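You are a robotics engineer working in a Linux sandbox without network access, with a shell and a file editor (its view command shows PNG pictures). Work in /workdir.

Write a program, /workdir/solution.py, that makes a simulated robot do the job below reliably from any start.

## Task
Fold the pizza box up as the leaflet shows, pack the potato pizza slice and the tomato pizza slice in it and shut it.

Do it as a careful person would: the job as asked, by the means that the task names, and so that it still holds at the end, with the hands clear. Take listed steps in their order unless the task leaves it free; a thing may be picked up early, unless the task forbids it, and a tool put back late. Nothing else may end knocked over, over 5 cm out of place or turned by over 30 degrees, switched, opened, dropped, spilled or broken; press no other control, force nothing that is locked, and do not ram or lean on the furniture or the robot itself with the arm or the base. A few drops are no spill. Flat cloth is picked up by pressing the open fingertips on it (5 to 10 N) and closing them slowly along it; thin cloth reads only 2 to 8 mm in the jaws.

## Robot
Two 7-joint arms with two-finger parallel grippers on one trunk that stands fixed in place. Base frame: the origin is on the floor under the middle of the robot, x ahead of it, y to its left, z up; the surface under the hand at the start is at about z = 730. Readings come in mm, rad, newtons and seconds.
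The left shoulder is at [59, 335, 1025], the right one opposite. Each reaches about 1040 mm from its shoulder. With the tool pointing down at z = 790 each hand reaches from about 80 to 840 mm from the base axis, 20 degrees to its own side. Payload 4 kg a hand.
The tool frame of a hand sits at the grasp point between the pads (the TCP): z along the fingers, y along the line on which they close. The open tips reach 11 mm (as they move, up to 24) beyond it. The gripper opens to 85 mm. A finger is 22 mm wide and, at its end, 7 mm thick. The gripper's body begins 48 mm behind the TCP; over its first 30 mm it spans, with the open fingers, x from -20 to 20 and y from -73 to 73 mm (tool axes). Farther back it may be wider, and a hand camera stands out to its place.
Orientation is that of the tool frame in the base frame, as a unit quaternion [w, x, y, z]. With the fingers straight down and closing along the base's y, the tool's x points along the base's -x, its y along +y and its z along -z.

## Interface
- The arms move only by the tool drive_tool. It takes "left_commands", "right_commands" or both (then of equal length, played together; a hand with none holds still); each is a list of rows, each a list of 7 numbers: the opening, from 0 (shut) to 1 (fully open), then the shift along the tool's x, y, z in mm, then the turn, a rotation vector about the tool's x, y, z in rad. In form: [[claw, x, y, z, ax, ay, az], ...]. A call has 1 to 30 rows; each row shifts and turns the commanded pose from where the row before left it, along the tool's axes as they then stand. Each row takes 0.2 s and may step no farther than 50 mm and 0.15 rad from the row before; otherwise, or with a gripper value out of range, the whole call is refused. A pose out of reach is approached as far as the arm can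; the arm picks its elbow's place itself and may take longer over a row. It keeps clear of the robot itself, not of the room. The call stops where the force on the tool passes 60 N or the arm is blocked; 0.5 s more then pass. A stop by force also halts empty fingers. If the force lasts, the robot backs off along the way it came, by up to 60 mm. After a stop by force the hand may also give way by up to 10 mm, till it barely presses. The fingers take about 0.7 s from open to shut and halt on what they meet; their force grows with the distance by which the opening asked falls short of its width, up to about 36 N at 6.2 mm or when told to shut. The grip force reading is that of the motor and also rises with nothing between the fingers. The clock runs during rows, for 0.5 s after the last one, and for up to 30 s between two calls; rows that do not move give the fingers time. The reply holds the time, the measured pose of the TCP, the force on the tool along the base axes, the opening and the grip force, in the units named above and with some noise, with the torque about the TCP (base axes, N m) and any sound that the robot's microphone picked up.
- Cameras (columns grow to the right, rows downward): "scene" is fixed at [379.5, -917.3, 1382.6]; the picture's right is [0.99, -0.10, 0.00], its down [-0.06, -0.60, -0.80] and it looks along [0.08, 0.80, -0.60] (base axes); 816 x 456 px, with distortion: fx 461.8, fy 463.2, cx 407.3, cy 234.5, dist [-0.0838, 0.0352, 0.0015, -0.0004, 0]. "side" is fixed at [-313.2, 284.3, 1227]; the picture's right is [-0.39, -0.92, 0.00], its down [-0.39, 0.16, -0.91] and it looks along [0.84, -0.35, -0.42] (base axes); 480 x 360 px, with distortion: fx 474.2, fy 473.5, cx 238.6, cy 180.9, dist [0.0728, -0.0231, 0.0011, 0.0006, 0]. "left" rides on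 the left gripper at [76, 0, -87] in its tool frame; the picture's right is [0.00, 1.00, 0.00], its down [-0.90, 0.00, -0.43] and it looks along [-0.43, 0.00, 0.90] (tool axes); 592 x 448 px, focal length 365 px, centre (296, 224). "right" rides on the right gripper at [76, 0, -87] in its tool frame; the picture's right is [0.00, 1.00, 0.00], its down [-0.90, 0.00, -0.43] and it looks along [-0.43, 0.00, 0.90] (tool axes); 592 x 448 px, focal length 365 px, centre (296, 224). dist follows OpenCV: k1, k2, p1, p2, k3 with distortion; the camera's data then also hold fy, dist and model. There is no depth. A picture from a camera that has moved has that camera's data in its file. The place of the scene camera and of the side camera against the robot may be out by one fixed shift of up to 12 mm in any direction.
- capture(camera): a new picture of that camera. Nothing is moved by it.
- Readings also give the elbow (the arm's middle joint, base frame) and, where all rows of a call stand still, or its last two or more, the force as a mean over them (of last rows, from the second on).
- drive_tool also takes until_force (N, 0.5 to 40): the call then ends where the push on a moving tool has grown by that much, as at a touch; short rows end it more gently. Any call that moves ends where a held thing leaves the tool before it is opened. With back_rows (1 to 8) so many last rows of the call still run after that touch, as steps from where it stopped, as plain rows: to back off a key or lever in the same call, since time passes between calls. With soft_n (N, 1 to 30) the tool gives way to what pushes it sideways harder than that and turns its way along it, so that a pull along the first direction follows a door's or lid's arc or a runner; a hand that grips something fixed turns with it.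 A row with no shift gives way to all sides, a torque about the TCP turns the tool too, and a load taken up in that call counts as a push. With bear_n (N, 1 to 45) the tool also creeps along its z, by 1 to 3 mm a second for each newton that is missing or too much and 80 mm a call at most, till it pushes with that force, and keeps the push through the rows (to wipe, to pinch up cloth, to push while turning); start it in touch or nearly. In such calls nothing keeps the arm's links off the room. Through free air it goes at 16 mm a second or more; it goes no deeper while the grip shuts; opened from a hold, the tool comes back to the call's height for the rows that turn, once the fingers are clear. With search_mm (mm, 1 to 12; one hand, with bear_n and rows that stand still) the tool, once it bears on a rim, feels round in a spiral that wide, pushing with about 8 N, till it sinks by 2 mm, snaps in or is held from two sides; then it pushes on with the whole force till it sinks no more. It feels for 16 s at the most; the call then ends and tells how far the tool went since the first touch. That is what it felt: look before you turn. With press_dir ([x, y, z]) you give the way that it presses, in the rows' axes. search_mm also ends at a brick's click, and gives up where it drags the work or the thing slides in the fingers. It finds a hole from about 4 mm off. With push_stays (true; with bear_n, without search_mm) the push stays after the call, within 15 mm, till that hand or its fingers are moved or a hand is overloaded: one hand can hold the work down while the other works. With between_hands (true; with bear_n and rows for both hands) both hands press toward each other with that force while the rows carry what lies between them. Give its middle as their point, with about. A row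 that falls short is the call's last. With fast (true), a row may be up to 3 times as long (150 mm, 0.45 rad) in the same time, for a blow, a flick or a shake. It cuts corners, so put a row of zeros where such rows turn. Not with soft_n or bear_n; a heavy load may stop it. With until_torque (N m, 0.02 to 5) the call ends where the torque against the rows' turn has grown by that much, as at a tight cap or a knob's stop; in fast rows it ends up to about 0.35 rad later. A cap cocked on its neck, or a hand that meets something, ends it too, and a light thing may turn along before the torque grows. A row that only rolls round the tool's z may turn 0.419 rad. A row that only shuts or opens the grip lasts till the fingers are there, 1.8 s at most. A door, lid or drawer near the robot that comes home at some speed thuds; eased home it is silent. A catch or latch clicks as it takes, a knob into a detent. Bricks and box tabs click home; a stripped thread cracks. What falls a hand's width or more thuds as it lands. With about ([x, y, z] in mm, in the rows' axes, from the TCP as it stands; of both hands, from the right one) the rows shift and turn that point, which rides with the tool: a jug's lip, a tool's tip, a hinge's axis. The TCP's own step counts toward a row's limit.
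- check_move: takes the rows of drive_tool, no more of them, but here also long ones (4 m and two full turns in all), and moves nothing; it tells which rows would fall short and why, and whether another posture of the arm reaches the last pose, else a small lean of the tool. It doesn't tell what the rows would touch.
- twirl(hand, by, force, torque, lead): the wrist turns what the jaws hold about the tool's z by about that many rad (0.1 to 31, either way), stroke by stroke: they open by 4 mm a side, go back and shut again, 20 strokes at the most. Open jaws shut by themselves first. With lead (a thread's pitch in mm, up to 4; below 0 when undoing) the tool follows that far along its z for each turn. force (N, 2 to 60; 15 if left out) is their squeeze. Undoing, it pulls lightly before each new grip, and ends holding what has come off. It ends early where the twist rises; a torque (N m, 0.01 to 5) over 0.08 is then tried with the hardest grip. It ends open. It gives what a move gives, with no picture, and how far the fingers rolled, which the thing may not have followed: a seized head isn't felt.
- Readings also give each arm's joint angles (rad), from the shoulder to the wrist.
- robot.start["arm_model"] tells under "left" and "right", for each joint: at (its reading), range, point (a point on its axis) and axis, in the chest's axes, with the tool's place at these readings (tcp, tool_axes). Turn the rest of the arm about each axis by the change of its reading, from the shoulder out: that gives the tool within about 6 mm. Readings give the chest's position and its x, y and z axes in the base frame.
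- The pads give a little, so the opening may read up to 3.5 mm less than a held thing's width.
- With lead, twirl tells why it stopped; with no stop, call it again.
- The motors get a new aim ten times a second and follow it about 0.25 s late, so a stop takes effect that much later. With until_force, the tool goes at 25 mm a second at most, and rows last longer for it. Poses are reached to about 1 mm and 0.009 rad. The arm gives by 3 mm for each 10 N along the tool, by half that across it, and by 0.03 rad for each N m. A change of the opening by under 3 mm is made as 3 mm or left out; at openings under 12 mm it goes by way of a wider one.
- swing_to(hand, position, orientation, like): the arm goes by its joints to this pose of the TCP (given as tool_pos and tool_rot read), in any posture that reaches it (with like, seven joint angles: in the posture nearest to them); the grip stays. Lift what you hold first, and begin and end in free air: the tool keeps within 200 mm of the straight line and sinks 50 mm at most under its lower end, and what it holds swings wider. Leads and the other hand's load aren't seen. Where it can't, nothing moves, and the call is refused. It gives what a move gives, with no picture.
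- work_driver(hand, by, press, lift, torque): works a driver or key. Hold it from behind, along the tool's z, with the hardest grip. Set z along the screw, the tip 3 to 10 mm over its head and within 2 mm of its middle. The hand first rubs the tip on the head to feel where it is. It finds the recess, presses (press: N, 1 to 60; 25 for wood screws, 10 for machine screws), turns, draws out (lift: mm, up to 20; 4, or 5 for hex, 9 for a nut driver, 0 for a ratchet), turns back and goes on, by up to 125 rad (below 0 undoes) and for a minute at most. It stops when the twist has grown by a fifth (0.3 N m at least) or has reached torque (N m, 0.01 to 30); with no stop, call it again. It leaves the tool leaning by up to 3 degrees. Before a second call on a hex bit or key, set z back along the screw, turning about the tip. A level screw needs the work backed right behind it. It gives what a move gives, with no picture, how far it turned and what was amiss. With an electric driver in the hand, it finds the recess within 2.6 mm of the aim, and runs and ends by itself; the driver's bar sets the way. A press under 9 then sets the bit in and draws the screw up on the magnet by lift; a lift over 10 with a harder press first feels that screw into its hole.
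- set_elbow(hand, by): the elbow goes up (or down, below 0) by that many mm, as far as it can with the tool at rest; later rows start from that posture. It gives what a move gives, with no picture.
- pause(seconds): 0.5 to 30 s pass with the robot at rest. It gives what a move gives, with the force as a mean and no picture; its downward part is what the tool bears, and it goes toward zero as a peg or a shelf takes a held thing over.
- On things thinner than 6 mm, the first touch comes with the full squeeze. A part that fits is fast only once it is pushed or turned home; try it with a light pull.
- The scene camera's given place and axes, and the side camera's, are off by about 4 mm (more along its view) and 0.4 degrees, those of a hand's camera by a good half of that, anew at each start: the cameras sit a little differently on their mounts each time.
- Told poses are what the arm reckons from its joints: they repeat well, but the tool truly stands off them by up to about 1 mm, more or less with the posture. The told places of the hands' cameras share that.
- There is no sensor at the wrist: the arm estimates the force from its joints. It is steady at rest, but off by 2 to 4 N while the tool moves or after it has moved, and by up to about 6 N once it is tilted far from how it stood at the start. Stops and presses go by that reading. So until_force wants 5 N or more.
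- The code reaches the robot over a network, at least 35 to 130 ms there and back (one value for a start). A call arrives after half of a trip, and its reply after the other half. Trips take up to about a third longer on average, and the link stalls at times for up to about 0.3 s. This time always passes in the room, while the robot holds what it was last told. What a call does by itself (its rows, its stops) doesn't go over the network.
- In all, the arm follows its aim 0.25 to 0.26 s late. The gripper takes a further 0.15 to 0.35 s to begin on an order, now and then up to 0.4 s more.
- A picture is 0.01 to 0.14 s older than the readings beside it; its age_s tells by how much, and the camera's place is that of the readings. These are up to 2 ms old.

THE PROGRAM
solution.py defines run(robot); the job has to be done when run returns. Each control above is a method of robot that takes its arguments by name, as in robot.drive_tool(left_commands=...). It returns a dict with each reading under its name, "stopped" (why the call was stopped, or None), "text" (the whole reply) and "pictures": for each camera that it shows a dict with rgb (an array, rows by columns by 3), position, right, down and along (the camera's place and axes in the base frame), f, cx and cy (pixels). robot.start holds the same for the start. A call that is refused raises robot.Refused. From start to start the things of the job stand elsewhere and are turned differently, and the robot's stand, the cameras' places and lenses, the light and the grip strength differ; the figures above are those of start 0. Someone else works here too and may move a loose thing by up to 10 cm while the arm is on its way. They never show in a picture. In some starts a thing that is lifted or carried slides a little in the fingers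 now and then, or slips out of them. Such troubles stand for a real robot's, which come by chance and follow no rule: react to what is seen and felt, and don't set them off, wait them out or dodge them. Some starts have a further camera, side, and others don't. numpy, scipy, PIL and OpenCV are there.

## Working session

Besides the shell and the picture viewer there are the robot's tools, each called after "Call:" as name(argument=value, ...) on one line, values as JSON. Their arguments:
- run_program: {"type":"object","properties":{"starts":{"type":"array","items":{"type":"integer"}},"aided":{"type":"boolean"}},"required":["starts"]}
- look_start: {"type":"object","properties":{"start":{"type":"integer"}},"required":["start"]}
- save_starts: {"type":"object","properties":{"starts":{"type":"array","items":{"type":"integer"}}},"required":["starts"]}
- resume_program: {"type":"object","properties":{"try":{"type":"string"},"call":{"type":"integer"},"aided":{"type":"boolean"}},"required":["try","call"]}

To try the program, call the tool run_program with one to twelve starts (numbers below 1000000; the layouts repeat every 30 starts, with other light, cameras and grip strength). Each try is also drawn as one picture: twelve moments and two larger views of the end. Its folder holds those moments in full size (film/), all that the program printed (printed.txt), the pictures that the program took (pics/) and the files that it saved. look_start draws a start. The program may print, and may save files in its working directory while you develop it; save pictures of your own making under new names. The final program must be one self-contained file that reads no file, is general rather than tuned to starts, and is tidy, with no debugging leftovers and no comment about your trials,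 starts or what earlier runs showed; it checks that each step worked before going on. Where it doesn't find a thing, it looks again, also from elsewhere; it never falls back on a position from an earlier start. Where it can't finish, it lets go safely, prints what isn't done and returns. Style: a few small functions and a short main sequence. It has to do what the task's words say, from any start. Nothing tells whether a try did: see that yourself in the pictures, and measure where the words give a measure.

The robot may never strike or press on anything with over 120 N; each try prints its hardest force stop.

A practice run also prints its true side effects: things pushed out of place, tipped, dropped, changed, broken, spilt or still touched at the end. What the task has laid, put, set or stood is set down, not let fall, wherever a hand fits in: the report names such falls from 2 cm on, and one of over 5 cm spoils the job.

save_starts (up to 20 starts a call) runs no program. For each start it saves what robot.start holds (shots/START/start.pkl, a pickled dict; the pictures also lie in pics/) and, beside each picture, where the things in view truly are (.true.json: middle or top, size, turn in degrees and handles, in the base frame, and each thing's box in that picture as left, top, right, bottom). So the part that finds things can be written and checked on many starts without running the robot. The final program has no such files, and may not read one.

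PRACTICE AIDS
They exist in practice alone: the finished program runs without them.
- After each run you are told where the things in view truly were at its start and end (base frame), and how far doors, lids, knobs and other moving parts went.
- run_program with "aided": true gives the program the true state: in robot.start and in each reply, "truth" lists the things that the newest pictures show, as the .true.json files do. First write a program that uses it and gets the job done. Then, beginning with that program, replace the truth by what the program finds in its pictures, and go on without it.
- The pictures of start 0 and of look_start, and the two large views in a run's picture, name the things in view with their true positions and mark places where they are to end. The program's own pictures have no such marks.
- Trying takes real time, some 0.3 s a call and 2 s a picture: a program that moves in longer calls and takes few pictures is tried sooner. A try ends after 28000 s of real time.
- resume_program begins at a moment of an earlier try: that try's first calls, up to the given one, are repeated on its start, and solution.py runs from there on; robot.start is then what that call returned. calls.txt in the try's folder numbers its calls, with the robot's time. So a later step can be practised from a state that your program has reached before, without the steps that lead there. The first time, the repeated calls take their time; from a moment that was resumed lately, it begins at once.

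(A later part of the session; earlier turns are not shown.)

Call:
run_program(starts=[129,121,101,110,113,134,135,137], aided=true)

```text
start 129: the program ran to its end; ended at 1212 s after 606 calls; force stops 0; side effects: tomato pizza slice was let fall 2 cm into its place; picture: runs/087_start129/film.png
truly, at the start (base frame, mm): pizza box middle [538.0, -248.0, 731.0], turned 144.0 degrees; potato pizza slice middle [588.0, 200.0, 754.0], turned -124.0 degrees; pizza box inside top [537.0, -249.0, 733.0], turned 144.0 degrees; tomato pizza slice middle [535.0, 128.0, 754.0], turned -129.0 degrees; small serving board middle [562.0, 164.0, 736.0], turned -126.0 degrees; pizza box back wall middle [469.0, -342.0, 731.0], turned to -0.0 degrees (shut 90.0, open 0.0); pizza box left back ear middle [560.0, -407.0, 731.0], turned to 0.0 degrees (shut 90.0, open 0.0); pizza box left side middle [628.0, -314.0, 731.0], turned to -0.0 degrees (shut 90.0, open 0.0); pizza box right back ear middle [380.0, -276.0, 731.0], turned to 0.0 degrees (shut 90.0, open 0.0); pizza box right side middle [448.0, -182.0, 731.0], turned to 0.0 degrees (shut 90.0, open 0.0); pizza box lid middle [404.0, -432.0, 731.0], turned to -0.0 degrees (shut 90.0, open 0.0); pizza box left lid wing middle [484.0, -495.0, 731.0], turned to 0.0 degrees (shut 90.0, open 0.0); pizza box front wall middle [607.0, -153.0, 731.0], turned to -0.0 degrees (shut 90.0, open 0.0); pizza box right lid wing middle [320.0, -375.0, 731.0], turned to 0.0 degrees (shut 90.0, open 0.0); pizza box left front ear middle [698.0, -219.0, 731.0], turned to -0.0 degrees (shut 90.0, open 0.0); pizza box wall top middle [624.0, -130.0, 731.0], turned to -0.0 degrees (shut 90.0, open 0.0)
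truly, at the end (base frame, mm): pizza box middle [449.0, -324.0, 731.0], turned 150.0 degrees; potato pizza slice middle [420.0, -307.0, 745.0], turned -30.0 degrees; pizza box inside top [448.0, -326.0, 733.0], turned 150.0 degrees; tomato pizza slice middle [492.0, -298.0, 775.0], turned -29.0 degrees; pizza box wall top middle [493.0, -248.0, 782.0], turned to 88.2 degrees (shut 90.0, open 0.0); pizza box inner wall middle [491.0, -251.0, 757.0], turned to 90.9 degrees (shut 90.0, open 0.0); pizza box front wall middle [495.0, -245.0, 757.0], turned to 89.4 degrees (shut 90.0, open 0.0); pizza box left front ear middle [543.0, -276.0, 757.0], turned to 89.6 degrees (shut 90.0, open 0.0); pizza box right front ear middle [443.0, -219.0, 757.0], turned to 89.6 degrees (shut 90.0, open 0.0); pizza box left side middle [524.0, -368.0, 757.0], turned to 89.1 degrees (shut 90.0, open 0.0); pizza box right side middle [374.0, -281.0, 757.0], turned to 89.1 degrees (shut 90.0, open 0.0); pizza box left back ear middle [456.0, -431.0, 757.0], turned to 88.3 degrees (shut 90.0, open 0.0); pizza box right back ear middle [354.0, -372.0, 757.0], turned to 89.0 degrees (shut 90.0, open 0.0); pizza box back wall middle [392.0, -424.0, 742.0], turned to 24.9 degrees (shut 90.0, open 0.0); pizza box left lid wing middle [424.0, -535.0, 824.0], turned to 87.1 degrees (shut 90.0, open 0.0); pizza box right lid wing middle [280.0, -452.0, 824.0], turned to 86.7 degrees (shut 90.0, open 0.0)
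truly, parts that move: pizza box back wall turns from 90 (shut) to 0 (open) degrees: -0 at the start, -1.3 to 90.5 on the way, 24.9 at the end; pizza box left back ear turns from 90 (shut) to 0 (open) degrees: 0 at the start, -16.2 to 164 on the way, 88.3 at the end; pizza box left side turns from 90 (shut) to 0 (open) degrees: -0 at the start, -0 to 142.4 on the way, 89.1 at the end; pizza box right back ear turns from 90 (shut) to 0 (open) degrees: 0 at the start, -12.5 to 163.1 on the way, 89 at the end; pizza box right side turns from 90 (shut) to 0 (open) degrees: 0 at the start, 0 to 140.8 on the way, 89.1 at the end; pizza box lid turns from 90 (shut) to 0 (open) degrees: -0 at the start, -0.4 to 42.4 on the way, 13.8 at the end; pizza box left lid wing turns from 90 (shut) to 0 (open) degrees: 0 at the start, -0.6 to 146.7 on the way, 87.1 at the end; pizza box front wall turns from 90 (shut) to 0 (open) degrees: -0 at the start, -0.3 to 90.6 on the way, 89.4 at the end
Stopped: a slice does not stay in the box. Not done: pack the tomato slice, shut the box.

start 121: the program ran to its end; ended at 803 s after 371 calls; force stops 0; side effects: none; picture: runs/087_start121/film.png
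truly, at the start (base frame, mm): pizza box middle [367.0, -233.0, 731.0], turned 175.0 degrees; potato pizza slice middle [443.0, 205.0, 754.0], turned -77.0 degrees; pizza box inside top [366.0, -235.0, 733.0], turned 175.0 degrees; tomato pizza slice middle [461.0, 117.0, 754.0], turned -82.0 degrees; pizza box left side middle [478.0, -242.0, 731.0], turned to 0.0 degrees (shut 90.0, open 0.0); pizza box left back ear middle [468.0, -358.0, 731.0], turned to 0.0 degrees (shut 90.0, open 0.0); small serving board middle [452.0, 161.0, 736.0], turned -79.0 degrees; pizza box back wall middle [357.0, -350.0, 731.0], turned to -0.0 degrees (shut 90.0, open 0.0); pizza box left front ear middle [487.0, -125.0, 731.0], turned to -0.0 degrees (shut 90.0, open 0.0); pizza box leaflet middle [732.0, -265.0, 863.0], turned -82.0 degrees; pizza box front wall middle [376.0, -117.0, 731.0], turned to -0.0 degrees (shut 90.0, open 0.0); pizza box inner wall middle [381.0, -61.0, 731.0], turned to 0.0 degrees (shut 90.0, open 0.0); pizza box wall top middle [378.0, -89.0, 731.0], turned to -0.0 degrees (shut 90.0, open 0.0); pizza box left lid wing middle [449.0, -472.0, 731.0], turned to 0.0 degrees (shut 90.0, open 0.0); pizza box right side middle [255.0, -224.0, 731.0], turned to 0.0 degrees (shut 90.0, open 0.0); pizza box lid middle [348.0, -461.0, 731.0], turned to 0.0 degrees (shut 90.0, open 0.0)
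truly, at the end (base frame, mm): pizza box middle [424.0, -235.0, 731.0], turned 176.0 degrees; potato pizza slice middle [390.0, -236.0, 745.0], turned -4.0 degrees; pizza box inside top [424.0, -237.0, 733.0], turned 176.0 degrees; tomato pizza slice middle [459.0, -241.0, 745.0], turned -4.0 degrees; pizza box wall top middle [430.0, -147.0, 782.0], turned to 87.5 degrees (shut 90.0, open 0.0); pizza box front wall middle [430.0, -144.0, 757.0], turned to 89.4 degrees (shut 90.0, open 0.0); pizza box inner wall middle [430.0, -151.0, 757.0], turned to 92.0 degrees (shut 90.0, open 0.0); pizza box lid flap middle [430.0, -155.0, 754.0], turned to 84.9 degrees (shut 90.0, open 0.0); pizza box left front ear middle [487.0, -151.0, 757.0], turned to 89.6 degrees (shut 90.0, open 0.0); pizza box right front ear middle [373.0, -143.0, 757.0], turned to 89.6 degrees (shut 90.0, open 0.0); pizza box lid middle [423.0, -242.0, 778.0], turned to 94.6 degrees (shut 90.0, open 0.0); pizza box left lid wing middle [506.0, -246.0, 759.0], turned to 87.9 degrees (shut 90.0, open 0.0); pizza box right lid wing middle [341.0, -234.0, 759.0], turned to 87.9 degrees (shut 90.0, open 0.0); pizza box left side middle [510.0, -241.0, 757.0], turned to 89.6 degrees (shut 90.0, open 0.0); pizza box right side middle [337.0, -229.0, 757.0], turned to 89.6 degrees (shut 90.0, open 0.0); pizza box back wall middle [417.0, -328.0, 757.0], turned to 87.6 degrees (shut 90.0, open 0.0)
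truly, parts that move: pizza box left side turns from 90 (shut) to 0 (open) degrees: 0 at the start, 0 to 142.1 on the way, 89.6 at the end; pizza box left back ear turns from 90 (shut) to 0 (open) degrees: 0 at the start, -14.9 to 164.5 on the way, 89.6 at the end; pizza box back wall turns from 90 (shut) to 0 (open) degrees: -0 at the start, -1.6 to 90.5 on the way, 87.6 at the end; pizza box left front ear turns from 90 (shut) to 0 (open) degrees: -0 at the start, -15 to 161 on the way, 89.6 at the end; pizza box front wall turns from 90 (shut) to 0 (open) degrees: -0 at the start, -0.3 to 90.6 on the way, 89.4 at the end; pizza box inner wall turns from 90 (shut) to 0 (open) degrees: 0 at the start, 0 to 151.7 on the way, 92 at the end; pizza box wall top turns from 90 (shut) to 0 (open) degrees: -0 at the start, -0.5 to 91.2 on the way, 87.5 at the end; pizza box left lid wing turns from 90 (shut) to 0 (open) degrees: 0 at the start, 0 to 146.6 on the way, 87.9 at the end

start 101: the program ran to its end; ended at 1080 s after 488 calls; force stops 0; side effects: none; picture: runs/087_start101/film.png
truly, at the start (base frame, mm): pizza box middle [505.0, 9.0, 731.0], turned 139.0 degrees; potato pizza slice middle [655.0, 275.0, 754.0], turned 163.0 degrees; pizza box inside top [504.0, 8.0, 733.0], turned 139.0 degrees; tomato pizza slice middle [570.0, 303.0, 754.0], turned 158.0 degrees; pizza box left back ear middle [513.0, -152.0, 731.0], turned to 0.0 degrees (shut 90.0, open 0.0); pizza box left side middle [589.0, -64.0, 731.0], turned to -0.0 degrees (shut 90.0, open 0.0); pizza box back wall middle [428.0, -79.0, 731.0], turned to -0.0 degrees (shut 90.0, open 0.0); pizza box left lid wing middle [430.0, -232.0, 731.0], turned to 0.0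 degrees (shut 90.0, open 0.0); pizza box left front ear middle [666.0, 25.0, 731.0], turned to -0.0 degrees (shut 90.0, open 0.0); pizza box lid middle [355.0, -163.0, 731.0], turned to 0.0 degrees (shut 90.0, open 0.0); pizza box front wall middle [582.0, 97.0, 731.0], turned to -0.0 degrees (shut 90.0, open 0.0); pizza box right back ear middle [345.0, -5.0, 731.0], turned to 0.0 degrees (shut 90.0, open 0.0); pizza box right side middle [421.0, 83.0, 731.0], turned to 0.0 degrees (shut 90.0, open 0.0); pizza box wall top middle [600.0, 119.0, 731.0], turned to -0.0 degrees (shut 90.0, open 0.0); small serving board middle [613.0, 289.0, 736.0], turned 161.0 degrees; pizza box right lid wing middle [276.0, -99.0, 731.0], turned to 0.0 degrees (shut 90.0, open 0.0)
truly, at the end (base frame, mm): pizza box middle [401.0, -214.0, 731.0], turned 178.0 degrees; potato pizza slice middle [356.0, -235.0, 745.0], turned 179.0 degrees; pizza box inside top [401.0, -216.0, 733.0], turned 178.0 degrees; tomato pizza slice middle [462.0, -186.0, 771.0], turned 178.0 degrees; pizza box wall top middle [404.0, -126.0, 782.0], turned to 79.9 degrees (shut 90.0, open 0.0); pizza box inner wall middle [404.0, -129.0, 758.0], turned to 99.1 degrees (shut 90.0, open 0.0); pizza box front wall middle [404.0, -122.0, 757.0], turned to 89.5 degrees (shut 90.0, open 0.0); pizza box left front ear middle [462.0, -128.0, 757.0], turned to 89.7 degrees (shut 90.0, open 0.0); pizza box right front ear middle [346.0, -124.0, 757.0], turned to 89.7 degrees (shut 90.0, open 0.0); pizza box left side middle [488.0, -217.0, 757.0], turned to 88.7 degrees (shut 90.0, open 0.0); pizza box right side middle [314.0, -211.0, 757.0], turned to 88.7 degrees (shut 90.0, open 0.0); pizza box lid flap middle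 [392.0, -492.0, 871.0], turned to 58.6 degrees (shut 90.0, open 0.0); pizza box left back ear middle [457.0, -306.0, 757.0], turned to 86.5 degrees (shut 90.0, open 0.0); pizza box right back ear middle [339.0, -303.0, 757.0], turned to 84.7 degrees (shut 90.0, open 0.0); pizza box back wall middle [397.0, -329.0, 741.0], turned to 23.2 degrees (shut 90.0, open 0.0); pizza box left lid wing middle [478.0, -417.0, 819.0], turned to 86.7 degrees (shut 90.0, open 0.0)
truly, parts that move: pizza box left back ear turns from 90 (shut) to 0 (open) degrees: 0 at the start, -14 to 161.3 on the way, 86.5 at the end; pizza box left side turns from 90 (shut) to 0 (open) degrees: -0 at the start, -0 to 141.6 on the way, 88.7 at the end; pizza box back wall turns from 90 (shut) to 0 (open) degrees: -0 at the start, -2 to 90.5 on the way, 23.2 at the end; pizza box left lid wing turns from 90 (shut) to 0 (open) degrees: 0 at the start, 0 to 146.3 on the way, 86.7 at the end; pizza box left front ear turns from 90 (shut) to 0 (open) degrees: -0 at the start, -14 to 162.4 on the way, 89.7 at the end; pizza box lid turns from 90 (shut) to 0 (open) degrees: 0 at the start, -0.9 to 42.6 on the way, 11.7 at the end; pizza box front wall turns from 90 (shut) to 0 (open) degrees: -0 at the start, -0.2 to 91 on the way, 89.5 at the end; pizza box right back ear turns from 90 (shut) to 0 (open) degrees: 0 at the start, -15.3 to 162.9 on the way, 84.7 at the end
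Stopped: a slice does not stay in the box. Not done: pack the tomato slice, shut the box.

start 110: the program ran to its end; ended at 825 s after 386 calls; force stops 0; side effects: pizza slice was dropped, not set down; potato pizza slice was let fall 6 cm into its place; picture: runs/087_start110/film.png
truly, at the start (base frame, mm): pizza box middle [463.0, -88.0, 731.0], turned -167.0 degrees; potato pizza slice middle [658.0, 297.0, 754.0], turned -146.0 degrees; pizza box inside top [463.0, -90.0, 733.0], turned -167.0 degrees; tomato pizza slice middle [582.0, 248.0, 754.0], turned -151.0 degrees; small serving board middle [620.0, 272.0, 736.0], turned -148.0 degrees; pizza box right side middle [354.0, -113.0, 731.0], turned to 0.0 degrees (shut 90.0, open 0.0); pizza box back wall middle [489.0, -202.0, 731.0], turned to -0.0 degrees (shut 90.0, open 0.0); pizza box front wall middle [437.0, 26.0, 731.0], turned to -0.0 degrees (shut 90.0, open 0.0); pizza box left side middle [572.0, -64.0, 731.0], turned to 0.0 degrees (shut 90.0, open 0.0); pizza box right back ear middle [380.0, -226.0, 731.0], turned to 0.0 degrees (shut 90.0, open 0.0); pizza box wall top middle [431.0, 53.0, 731.0], turned to -0.0 degrees (shut 90.0, open 0.0); pizza box right front ear middle [328.0, 2.0, 731.0], turned to -0.0 degrees (shut 90.0, open 0.0); pizza box left back ear middle [598.0, -177.0, 731.0], turned to 0.0 degrees (shut 90.0, open 0.0); pizza box left front ear middle [546.0, 51.0, 731.0], turned to -0.0 degrees (shut 90.0, open 0.0); pizza box inner wall middle [425.0, 80.0, 731.0], turned to 0.0 degrees (shut 90.0, open 0.0); pizza box lid middle [514.0, -311.0, 731.0], turned to 0.0 degrees (shut 90.0, open 0.0)
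truly, at the end (base frame, mm): pizza box middle [436.0, -174.0, 731.0], turned 179.0 degrees; potato pizza slice middle [400.0, -171.0, 745.0], turned -2.0 degrees; pizza box inside top [436.0, -176.0, 733.0], turned 179.0 degrees; tomato pizza slice middle [470.0, -180.0, 745.0], turned 178.0 degrees; pizza box wall top middle [438.0, -86.0, 782.0], turned to 81.9 degrees (shut 90.0, open 0.0); pizza box inner wall middle [438.0, -89.0, 758.0], turned to 98.5 degrees (shut 90.0, open 0.0); pizza box front wall middle [438.0, -82.0, 757.0], turned to 89.6 degrees (shut 90.0, open 0.0); pizza box lid flap middle [438.0, -94.0, 756.0], turned to 84.1 degrees (shut 90.0, open 0.0); pizza box left front ear middle [496.0, -87.0, 757.0], turned to 89.6 degrees (shut 90.0, open 0.0); pizza box right front ear middle [381.0, -85.0, 757.0], turned to 89.6 degrees (shut 90.0, open 0.0); pizza box lid middle [436.0, -181.0, 779.0], turned to 94.2 degrees (shut 90.0, open 0.0); pizza box left lid wing middle [519.0, -180.0, 759.0], turned to 87.9 degrees (shut 90.0, open 0.0); pizza box right lid wing middle [354.0, -177.0, 759.0], turned to 87.9 degrees (shut 90.0, open 0.0); pizza box left side middle [523.0, -176.0, 757.0], turned to 89.5 degrees (shut 90.0, open 0.0); pizza box right side middle [350.0, -172.0, 757.0], turned to 89.5 degrees (shut 90.0, open 0.0); pizza box back wall middle [434.0, -267.0, 757.0], turned to 87.6 degrees (shut 90.0, open 0.0)
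truly, parts that move: pizza box right side turns from 90 (shut) to 0 (open) degrees: 0 at the start, 0 to 142.3 on the way, 89.5 at the end; pizza box back wall turns from 90 (shut) to 0 (open) degrees: -0 at the start, -0.8 to 90.5 on the way, 87.6 at the end; pizza box front wall turns from 90 (shut) to 0 (open) degrees: -0 at the start, -0.2 to 93.8 on the way, 89.6 at the end; pizza box left side turns from 90 (shut) to 0 (open) degrees: 0 at the start, 0 to 142 on the way, 89.5 at the end; pizza box right back ear turns from 90 (shut) to 0 (open) degrees: 0 at the start, -15.6 to 161.2 on the way, 89.7 at the end; pizza box wall top turns from 90 (shut) to 0 (open) degrees: -0 at the start, -1.2 to 84.8 on the way, 81.9 at the end; pizza box right front ear turns from 90 (shut) to 0 (open) degrees: -0 at the start, -15.6 to 161.8 on the way, 89.6 at the end; pizza box left back ear turns from 90 (shut) to 0 (open) degrees: 0 at the start, -14.8 to 161.5 on the way, 89.7 at the end

start 113: the program ran to its end; ended at 847 s after 366 calls; force stops 0; side effects: none; picture: runs/087_start113/film.png
truly, at the start (base frame, mm): pizza box middle [390.0, -239.0, 731.0], turned 168.0 degrees; potato pizza slice middle [486.0, 115.0, 754.0], turned -135.0 degrees; pizza box inside top [389.0, -241.0, 733.0], turned 168.0 degrees; tomato pizza slice middle [420.0, 54.0, 754.0], turned -140.0 degrees; small serving board middle [453.0, 84.0, 736.0], turned -137.0 degrees; pizza box inner wall middle [426.0, -70.0, 731.0], turned to 0.0 degrees (shut 90.0, open 0.0); pizza box left lid wing middle [440.0, -487.0, 731.0], turned to 0.0 degrees (shut 90.0, open 0.0); pizza box wall top middle [420.0, -97.0, 731.0], turned to -0.0 degrees (shut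 90.0, open 0.0); pizza box left back ear middle [474.0, -376.0, 731.0], turned to 0.0 degrees (shut 90.0, open 0.0); pizza box front wall middle [414.0, -125.0, 731.0], turned to -0.0 degrees (shut 90.0, open 0.0); pizza box left front ear middle [524.0, -148.0, 731.0], turned to -0.0 degrees (shut 90.0, open 0.0); pizza box right front ear middle [306.0, -100.0, 731.0], turned to -0.0 degrees (shut 90.0, open 0.0); pizza box lid middle [341.0, -462.0, 731.0], turned to 0.0 degrees (shut 90.0, open 0.0); pizza box back wall middle [365.0, -353.0, 731.0], turned to -0.0 degrees (shut 90.0, open 0.0); pizza box lid flap middle [319.0, -566.0, 731.0], turned to 0.0 degrees (shut 90.0, open 0.0); pizza box left side middle [499.0, -263.0, 731.0], turned to 0.0 degrees (shut 90.0, open 0.0)
truly, at the end (base frame, mm): pizza box middle [412.0, -275.0, 731.0], turned 173.0 degrees; potato pizza slice middle [375.0, -274.0, 745.0], turned -7.0 degrees; pizza box inside top [412.0, -277.0, 733.0], turned 173.0 degrees; tomato pizza slice middle [446.0, -279.0, 745.0], turned -6.0 degrees; pizza box wall top middle [422.0, -187.0, 782.0], turned to 87.6 degrees (shut 90.0, open 0.0); pizza box front wall middle [423.0, -184.0, 757.0], turned to 89.4 degrees (shut 90.0, open 0.0); pizza box inner wall middle [422.0, -191.0, 757.0], turned to 91.6 degrees (shut 90.0, open 0.0); pizza box lid flap middle [421.0, -195.0, 755.0], turned to 85.3 degrees (shut 90.0, open 0.0); pizza box right front ear middle [365.0, -181.0, 757.0], turned to 89.6 degrees (shut 90.0, open 0.0); pizza box left front ear middle [479.0, -194.0, 757.0], turned to 89.6 degrees (shut 90.0, open 0.0); pizza box lid middle [411.0, -282.0, 779.0], turned to 94.3 degrees (shut 90.0, open 0.0); pizza box right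 lid wing middle [329.0, -270.0, 759.0], turned to 87.9 degrees (shut 90.0, open 0.0); pizza box left lid wing middle [494.0, -289.0, 759.0], turned to 87.9 degrees (shut 90.0, open 0.0); pizza box right side middle [326.0, -265.0, 757.0], turned to 89.6 degrees (shut 90.0, open 0.0); pizza box left side middle [498.0, -285.0, 757.0], turned to 89.6 degrees (shut 90.0, open 0.0); pizza box back wall middle [401.0, -367.0, 757.0], turned to 87.6 degrees (shut 90.0, open 0.0)
truly, parts that move: pizza box inner wall turns from 90 (shut) to 0 (open) degrees: 0 at the start, 0 to 150.9 on the way, 91.6 at the end; pizza box left lid wing turns from 90 (shut) to 0 (open) degrees: 0 at the start, 0 to 145 on the way, 87.9 at the end; pizza box wall top turns from 90 (shut) to 0 (open) degrees: -0 at the start, -0.8 to 91.2 on the way, 87.6 at the end; pizza box left back ear turns from 90 (shut) to 0 (open) degrees: 0 at the start, -16.9 to 163.5 on the way, 89.6 at the end; pizza box front wall turns from 90 (shut) to 0 (open) degrees: -0 at the start, -0.3 to 90.6 on the way, 89.4 at the end; pizza box left front ear turns from 90 (shut) to 0 (open) degrees: -0 at the start, -16.9 to 159.8 on the way, 89.6 at the end; pizza box right front ear turns from 90 (shut) to 0 (open) degrees: -0 at the start, -17 to 163.1 on the way, 89.6 at the end; pizza box lid turns from 90 (shut) to 0 (open) degrees: 0 at the start, -0.1 to 94.3 on the way, 94.3 at the end

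start 134: the program ran to its end; ended at 852 s after 384 calls; force stops 0; side effects: none; picture: runs/087_start134/film.png
truly, at the start (base frame, mm): pizza box middle [449.0, -344.0, 731.0], turned 168.0 degrees; potato pizza slice middle [447.0, 23.0, 754.0], turned 51.0 degrees; pizza box inside top [449.0, -346.0, 733.0], turned 168.0 degrees; tomato pizza slice middle [506.0, 91.0, 754.0], turned 46.0 degrees; small serving board middle [476.0, 57.0, 736.0], turned 49.0 degrees; pizza box left lid wing middle [500.0, -592.0, 731.0], turned to 0.0 degrees (shut 90.0, open 0.0); pizza box lid middle [401.0, -567.0, 731.0], turned to 0.0 degrees (shut 90.0, open 0.0); pizza box left back ear middle [534.0, -481.0, 731.0], turned to 0.0 degrees (shut 90.0, open 0.0); pizza box back wall middle [425.0, -458.0, 731.0], turned to -0.0 degrees (shut 90.0, open 0.0); pizza box lid flap middle [379.0, -672.0, 731.0], turned to 0.0 degrees (shut 90.0, open 0.0); pizza box right front ear middle [364.0, -206.0, 731.0], turned to -0.0 degrees (shut 90.0, open 0.0); pizza box inner wall middle [485.0, -175.0, 731.0], turned to 0.0 degrees (shut 90.0, open 0.0); pizza box right lid wing middle [301.0, -549.0, 731.0], turned to 0.0 degrees (shut 90.0, open 0.0); pizza box wall top middle [479.0, -202.0, 731.0], turned to -0.0 degrees (shut 90.0, open 0.0); pizza box front wall middle [473.0, -230.0, 731.0], turned to -0.0 degrees (shut 90.0, open 0.0); pizza box right back ear middle [316.0, -435.0, 731.0], turned to 0.0 degrees (shut 90.0, open 0.0)
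truly, at the end (base frame, mm): pizza box middle [413.0, -248.0, 731.0], turned 175.0 degrees; potato pizza slice middle [379.0, -249.0, 745.0], turned 175.0 degrees; pizza box inside top [413.0, -249.0, 733.0], turned 175.0 degrees; tomato pizza slice middle [448.0, -255.0, 745.0], turned 175.0 degrees; pizza box wall top middle [420.0, -160.0, 782.0], turned to 85.5 degrees (shut 90.0, open 0.0); pizza box inner wall middle [420.0, -163.0, 757.0], turned to 94.1 degrees (shut 90.0, open 0.0); pizza box front wall middle [421.0, -156.0, 757.0], turned to 89.5 degrees (shut 90.0, open 0.0); pizza box lid flap middle [420.0, -168.0, 755.0], turned to 84.9 degrees (shut 90.0, open 0.0); pizza box left front ear middle [478.0, -164.0, 757.0], turned to 89.6 degrees (shut 90.0, open 0.0); pizza box right front ear middle [363.0, -155.0, 757.0], turned to 89.6 degrees (shut 90.0, open 0.0); pizza box lid middle [412.0, -255.0, 779.0], turned to 94.3 degrees (shut 90.0, open 0.0); pizza box left lid wing middle [495.0, -259.0, 759.0], turned to 87.9 degrees (shut 90.0, open 0.0); pizza box right lid wing middle [330.0, -245.0, 759.0], turned to 87.9 degrees (shut 90.0, open 0.0); pizza box left side middle [499.0, -255.0, 757.0], turned to 89.6 degrees (shut 90.0, open 0.0); pizza box right side middle [327.0, -240.0, 757.0], turned to 89.6 degrees (shut 90.0, open 0.0); pizza box back wall middle [405.0, -340.0, 757.0], turned to 87.6 degrees (shut 90.0, open 0.0)
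truly, parts that move: pizza box left lid wing turns from 90 (shut) to 0 (open) degrees: 0 at the start, -0.4 to 146.3 on the way, 87.9 at the end; pizza box lid turns from 90 (shut) to 0 (open) degrees: 0 at the start, -0.1 to 94.3 on the way, 94.3 at the end; pizza box left back ear turns from 90 (shut) to 0 (open) degrees: 0 at the start, -16.5 to 165.1 on the way, 89.6 at the end; pizza box back wall turns from 90 (shut) to 0 (open) degrees: -0 at the start, -1.5 to 90.6 on the way, 87.6 at the end; pizza box lid flap turns from 90 (shut) to 0 (open) degrees: 0 at the start, -47 to 107.5 on the way, 84.9 at the end; pizza box right front ear turns from 90 (shut) to 0 (open) degrees: -0 at the start, -16 to 160.7 on the way, 89.6 at the end; pizza box inner wall turns from 90 (shut) to 0 (open) degrees: 0 at the start, 0 to 151.4 on the way, 94.1 at the end; pizza box right lid wing turns from 90 (shut) to 0 (open) degrees: 0 at the start, 0 to 146.1 on the way, 87.9 at the end

start 135: the program ran to its end; ended at 801 s after 370 calls; force stops 0; side effects: none; picture: runs/087_start135/film.png
truly, at the start (base frame, mm): pizza box middle [393.0, -208.0, 731.0], turned 176.0 degrees; potato pizza slice middle [379.0, 197.0, 754.0], turned -127.0 degrees; pizza box inside top [393.0, -210.0, 733.0], turned 176.0 degrees; tomato pizza slice middle [323.0, 127.0, 754.0], turned -132.0 degrees; pizza box leaflet middle [701.0, -255.0, 863.0], turned -75.0 degrees; pizza box left back ear middle [498.0, -331.0, 731.0], turned to 0.0 degrees (shut 90.0, open 0.0); pizza box left side middle [505.0, -215.0, 731.0], turned to 0.0 degrees (shut 90.0, open 0.0); pizza box left lid wing middle [480.0, -445.0, 731.0], turned to 0.0 degrees (shut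 90.0, open 0.0); pizza box back wall middle [386.0, -324.0, 731.0], turned to -0.0 degrees (shut 90.0, open 0.0); pizza box left front ear middle [512.0, -98.0, 731.0], turned to -0.0 degrees (shut 90.0, open 0.0); small serving board middle [351.0, 162.0, 736.0], turned -129.0 degrees; pizza box lid middle [379.0, -436.0, 731.0], turned to 0.0 degrees (shut 90.0, open 0.0); pizza box front wall middle [401.0, -91.0, 731.0], turned to -0.0 degrees (shut 90.0, open 0.0); pizza box inner wall middle [404.0, -35.0, 731.0], turned to 0.0 degrees (shut 90.0, open 0.0); pizza box right back ear middle [275.0, -317.0, 731.0], turned to 0.0 degrees (shut 90.0, open 0.0); pizza box wall top middle [402.0, -63.0, 731.0], turned to -0.0 degrees (shut 90.0, open 0.0)
truly, at the end (base frame, mm): pizza box middle [411.0, -274.0, 731.0], turned 174.0 degrees; potato pizza slice middle [373.0, -270.0, 745.0], turned -7.0 degrees; pizza box inside top [410.0, -276.0, 733.0], turned 174.0 degrees; tomato pizza slice middle [444.0, -277.0, 745.0], turned -5.0 degrees; pizza box wall top middle [419.0, -186.0, 782.0], turned to 88.2 degrees (shut 90.0, open 0.0); pizza box front wall middle [420.0, -183.0, 757.0], turned to 89.5 degrees (shut 90.0, open 0.0); pizza box inner wall middle [419.0, -190.0, 757.0], turned to 91.5 degrees (shut 90.0, open 0.0); pizza box lid flap middle [419.0, -194.0, 754.0], turned to 84.5 degrees (shut 90.0, open 0.0); pizza box right front ear middle [362.0, -180.0, 757.0], turned to 89.6 degrees (shut 90.0, open 0.0); pizza box left front ear middle [477.0, -192.0, 757.0], turned to 89.6 degrees (shut 90.0, open 0.0); pizza box lid middle [410.0, -281.0, 778.0], turned to 94.6 degrees (shut 90.0, open 0.0); pizza box right lid wing middle [328.0, -270.0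, 759.0], turned to 87.9 degrees (shut 90.0, open 0.0); pizza box left lid wing middle [492.0, -287.0, 759.0], turned to 87.9 degrees (shut 90.0, open 0.0); pizza box right side middle [324.0, -265.0, 757.0], turned to 89.6 degrees (shut 90.0, open 0.0); pizza box left side middle [497.0, -283.0, 757.0], turned to 89.6 degrees (shut 90.0, open 0.0); pizza box back wall middle [401.0, -366.0, 757.0], turned to 87.6 degrees (shut 90.0, open 0.0)
truly, parts that move: pizza box left back ear turns from 90 (shut) to 0 (open) degrees: 0 at the start, -18.4 to 161.4 on the way, 89.5 at the end; pizza box left side turns from 90 (shut) to 0 (open) degrees: 0 at the start, 0 to 143.4 on the way, 89.6 at the end; pizza box left lid wing turns from 90 (shut) to 0 (open) degrees: 0 at the start, -0.2 to 147.2 on the way, 87.9 at the end; pizza box back wall turns from 90 (shut) to 0 (open) degrees: -0 at the start, -1.3 to 90.5 on the way, 87.6 at the end; pizza box left front ear turns from 90 (shut) to 0 (open) degrees: -0 at the start, -18.4 to 160 on the way, 89.6 at the end; pizza box lid turns from 90 (shut) to 0 (open) degrees: 0 at the start, -0.3 to 94.6 on the way, 94.6 at the end; pizza box front wall turns from 90 (shut) to 0 (open) degrees: -0 at the start, -0.3 to 90.6 on the way, 89.5 at the end; pizza box inner wall turns from 90 (shut) to 0 (open) degrees: 0 at the start, 0 to 151.7 on the way, 91.5 at the end

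start 137: the program ran to its end; ended at 875 s after 393 calls; force stops 0; side effects: none; picture: runs/087_start137/film.png
truly, at the start (base frame, mm): pizza box middle [422.0, -81.0, 731.0], turned 165.0 degrees; potato pizza slice middle [474.0, 309.0, 754.0], turned -158.0 degrees; pizza box inside top [422.0, -83.0, 733.0], turned 165.0 degrees; tomato pizza slice middle [390.0, 278.0, 754.0], turned -163.0 degrees; pizza box leaflet middle [703.0, -110.0, 863.0], turned -86.0 degrees; small serving board middle [432.0, 293.0, 736.0], turned -160.0 degrees; pizza box left side middle [530.0, -110.0, 731.0], turned to 0.0 degrees (shut 90.0, open 0.0); pizza box left back ear middle [500.0, -222.0, 731.0], turned to 0.0 degrees (shut 90.0, open 0.0); pizza box back wall middle [392.0, -194.0, 731.0], turned to -0.0 degrees (shut 90.0, open 0.0); pizza box left front ear middle [560.0, 4.0, 731.0], turned to -0.0 degrees (shut 90.0, open 0.0); pizza box left lid wing middle [461.0, -331.0, 731.0], turned to 0.0 degrees (shut 90.0, open 0.0); pizza box front wall middle [452.0, 32.0, 731.0], turned to -0.0 degrees (shut 90.0, open 0.0); pizza box lid middle [364.0, -302.0, 731.0], turned to 0.0 degrees (shut 90.0, open 0.0); pizza box wall top middle [459.0, 59.0, 731.0], turned to -0.0 degrees (shut 90.0, open 0.0); pizza box right side middle [314.0, -53.0, 731.0], turned to 0.0 degrees (shut 90.0, open 0.0); pizza box right back ear middle [285.0, -165.0, 731.0], turned to 0.0 degrees (shut 90.0, open 0.0)
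truly, at the end (base frame, mm): pizza box middle [435.0, -216.0, 731.0], turned 174.0 degrees; potato pizza slice middle [401.0, -216.0, 745.0], turned 174.0 degrees; pizza box inside top [434.0, -218.0, 733.0], turned 174.0 degrees; tomato pizza slice middle [470.0, -222.0, 745.0], turned 174.0 degrees; pizza box wall top middle [444.0, -128.0, 782.0], turned to 85.7 degrees (shut 90.0, open 0.0); pizza box front wall middle [444.0, -124.0, 757.0], turned to 89.4 degrees (shut 90.0, open 0.0); pizza box inner wall middle [443.0, -132.0, 757.0], turned to 93.5 degrees (shut 90.0, open 0.0); pizza box lid flap middle [443.0, -136.0, 754.0], turned to 85.2 degrees (shut 90.0, open 0.0); pizza box left front ear middle [501.0, -134.0, 757.0], turned to 89.6 degrees (shut 90.0, open 0.0); pizza box right front ear middle [387.0, -122.0, 757.0], turned to 89.6 degrees (shut 90.0, open 0.0); pizza box lid middle [434.0, -223.0, 778.0], turned to 94.6 degrees (shut 90.0, open 0.0); pizza box left lid wing middle [516.0, -229.0, 759.0], turned to 87.9 degrees (shut 90.0, open 0.0); pizza box right lid wing middle [352.0, -212.0, 759.0], turned to 87.9 degrees (shut 90.0, open 0.0); pizza box left side middle [521.0, -225.0, 757.0], turned to 89.6 degrees (shut 90.0, open 0.0); pizza box right side middle [348.0, -207.0, 757.0], turned to 89.6 degrees (shut 90.0, open 0.0); pizza box back wall middle [425.0, -308.0, 757.0], turned to 87.6 degrees (shut 90.0, open 0.0)
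truly, parts that move: pizza box left side turns from 90 (shut) to 0 (open) degrees: 0 at the start, 0 to 141.4 on the way, 89.6 at the end; pizza box left back ear turns from 90 (shut) to 0 (open) degrees: 0 at the start, -13.5 to 160.8 on the way, 89.6 at the end; pizza box back wall turns from 90 (shut) to 0 (open) degrees: -0 at the start, -1.7 to 90.5 on the way, 87.6 at the end; pizza box left front ear turns from 90 (shut) to 0 (open) degrees: -0 at the start, -13.6 to 159.9 on the way, 89.6 at the end; pizza box left lid wing turns from 90 (shut) to 0 (open) degrees: 0 at the start, 0 to 146.6 on the way, 87.9 at the end; pizza box front wall turns from 90 (shut) to 0 (open) degrees: -0 at the start, -0.2 to 90.6 on the way, 89.4 at the end; pizza box lid turns from 90 (shut) to 0 (open) degrees: 0 at the start, -0.3 to 94.6 on the way, 94.6 at the end; pizza box wall top turns from 90 (shut) to 0 (open) degrees: -0 at the start, -0.7 to 88.2 on the way, 85.7 at the end
```

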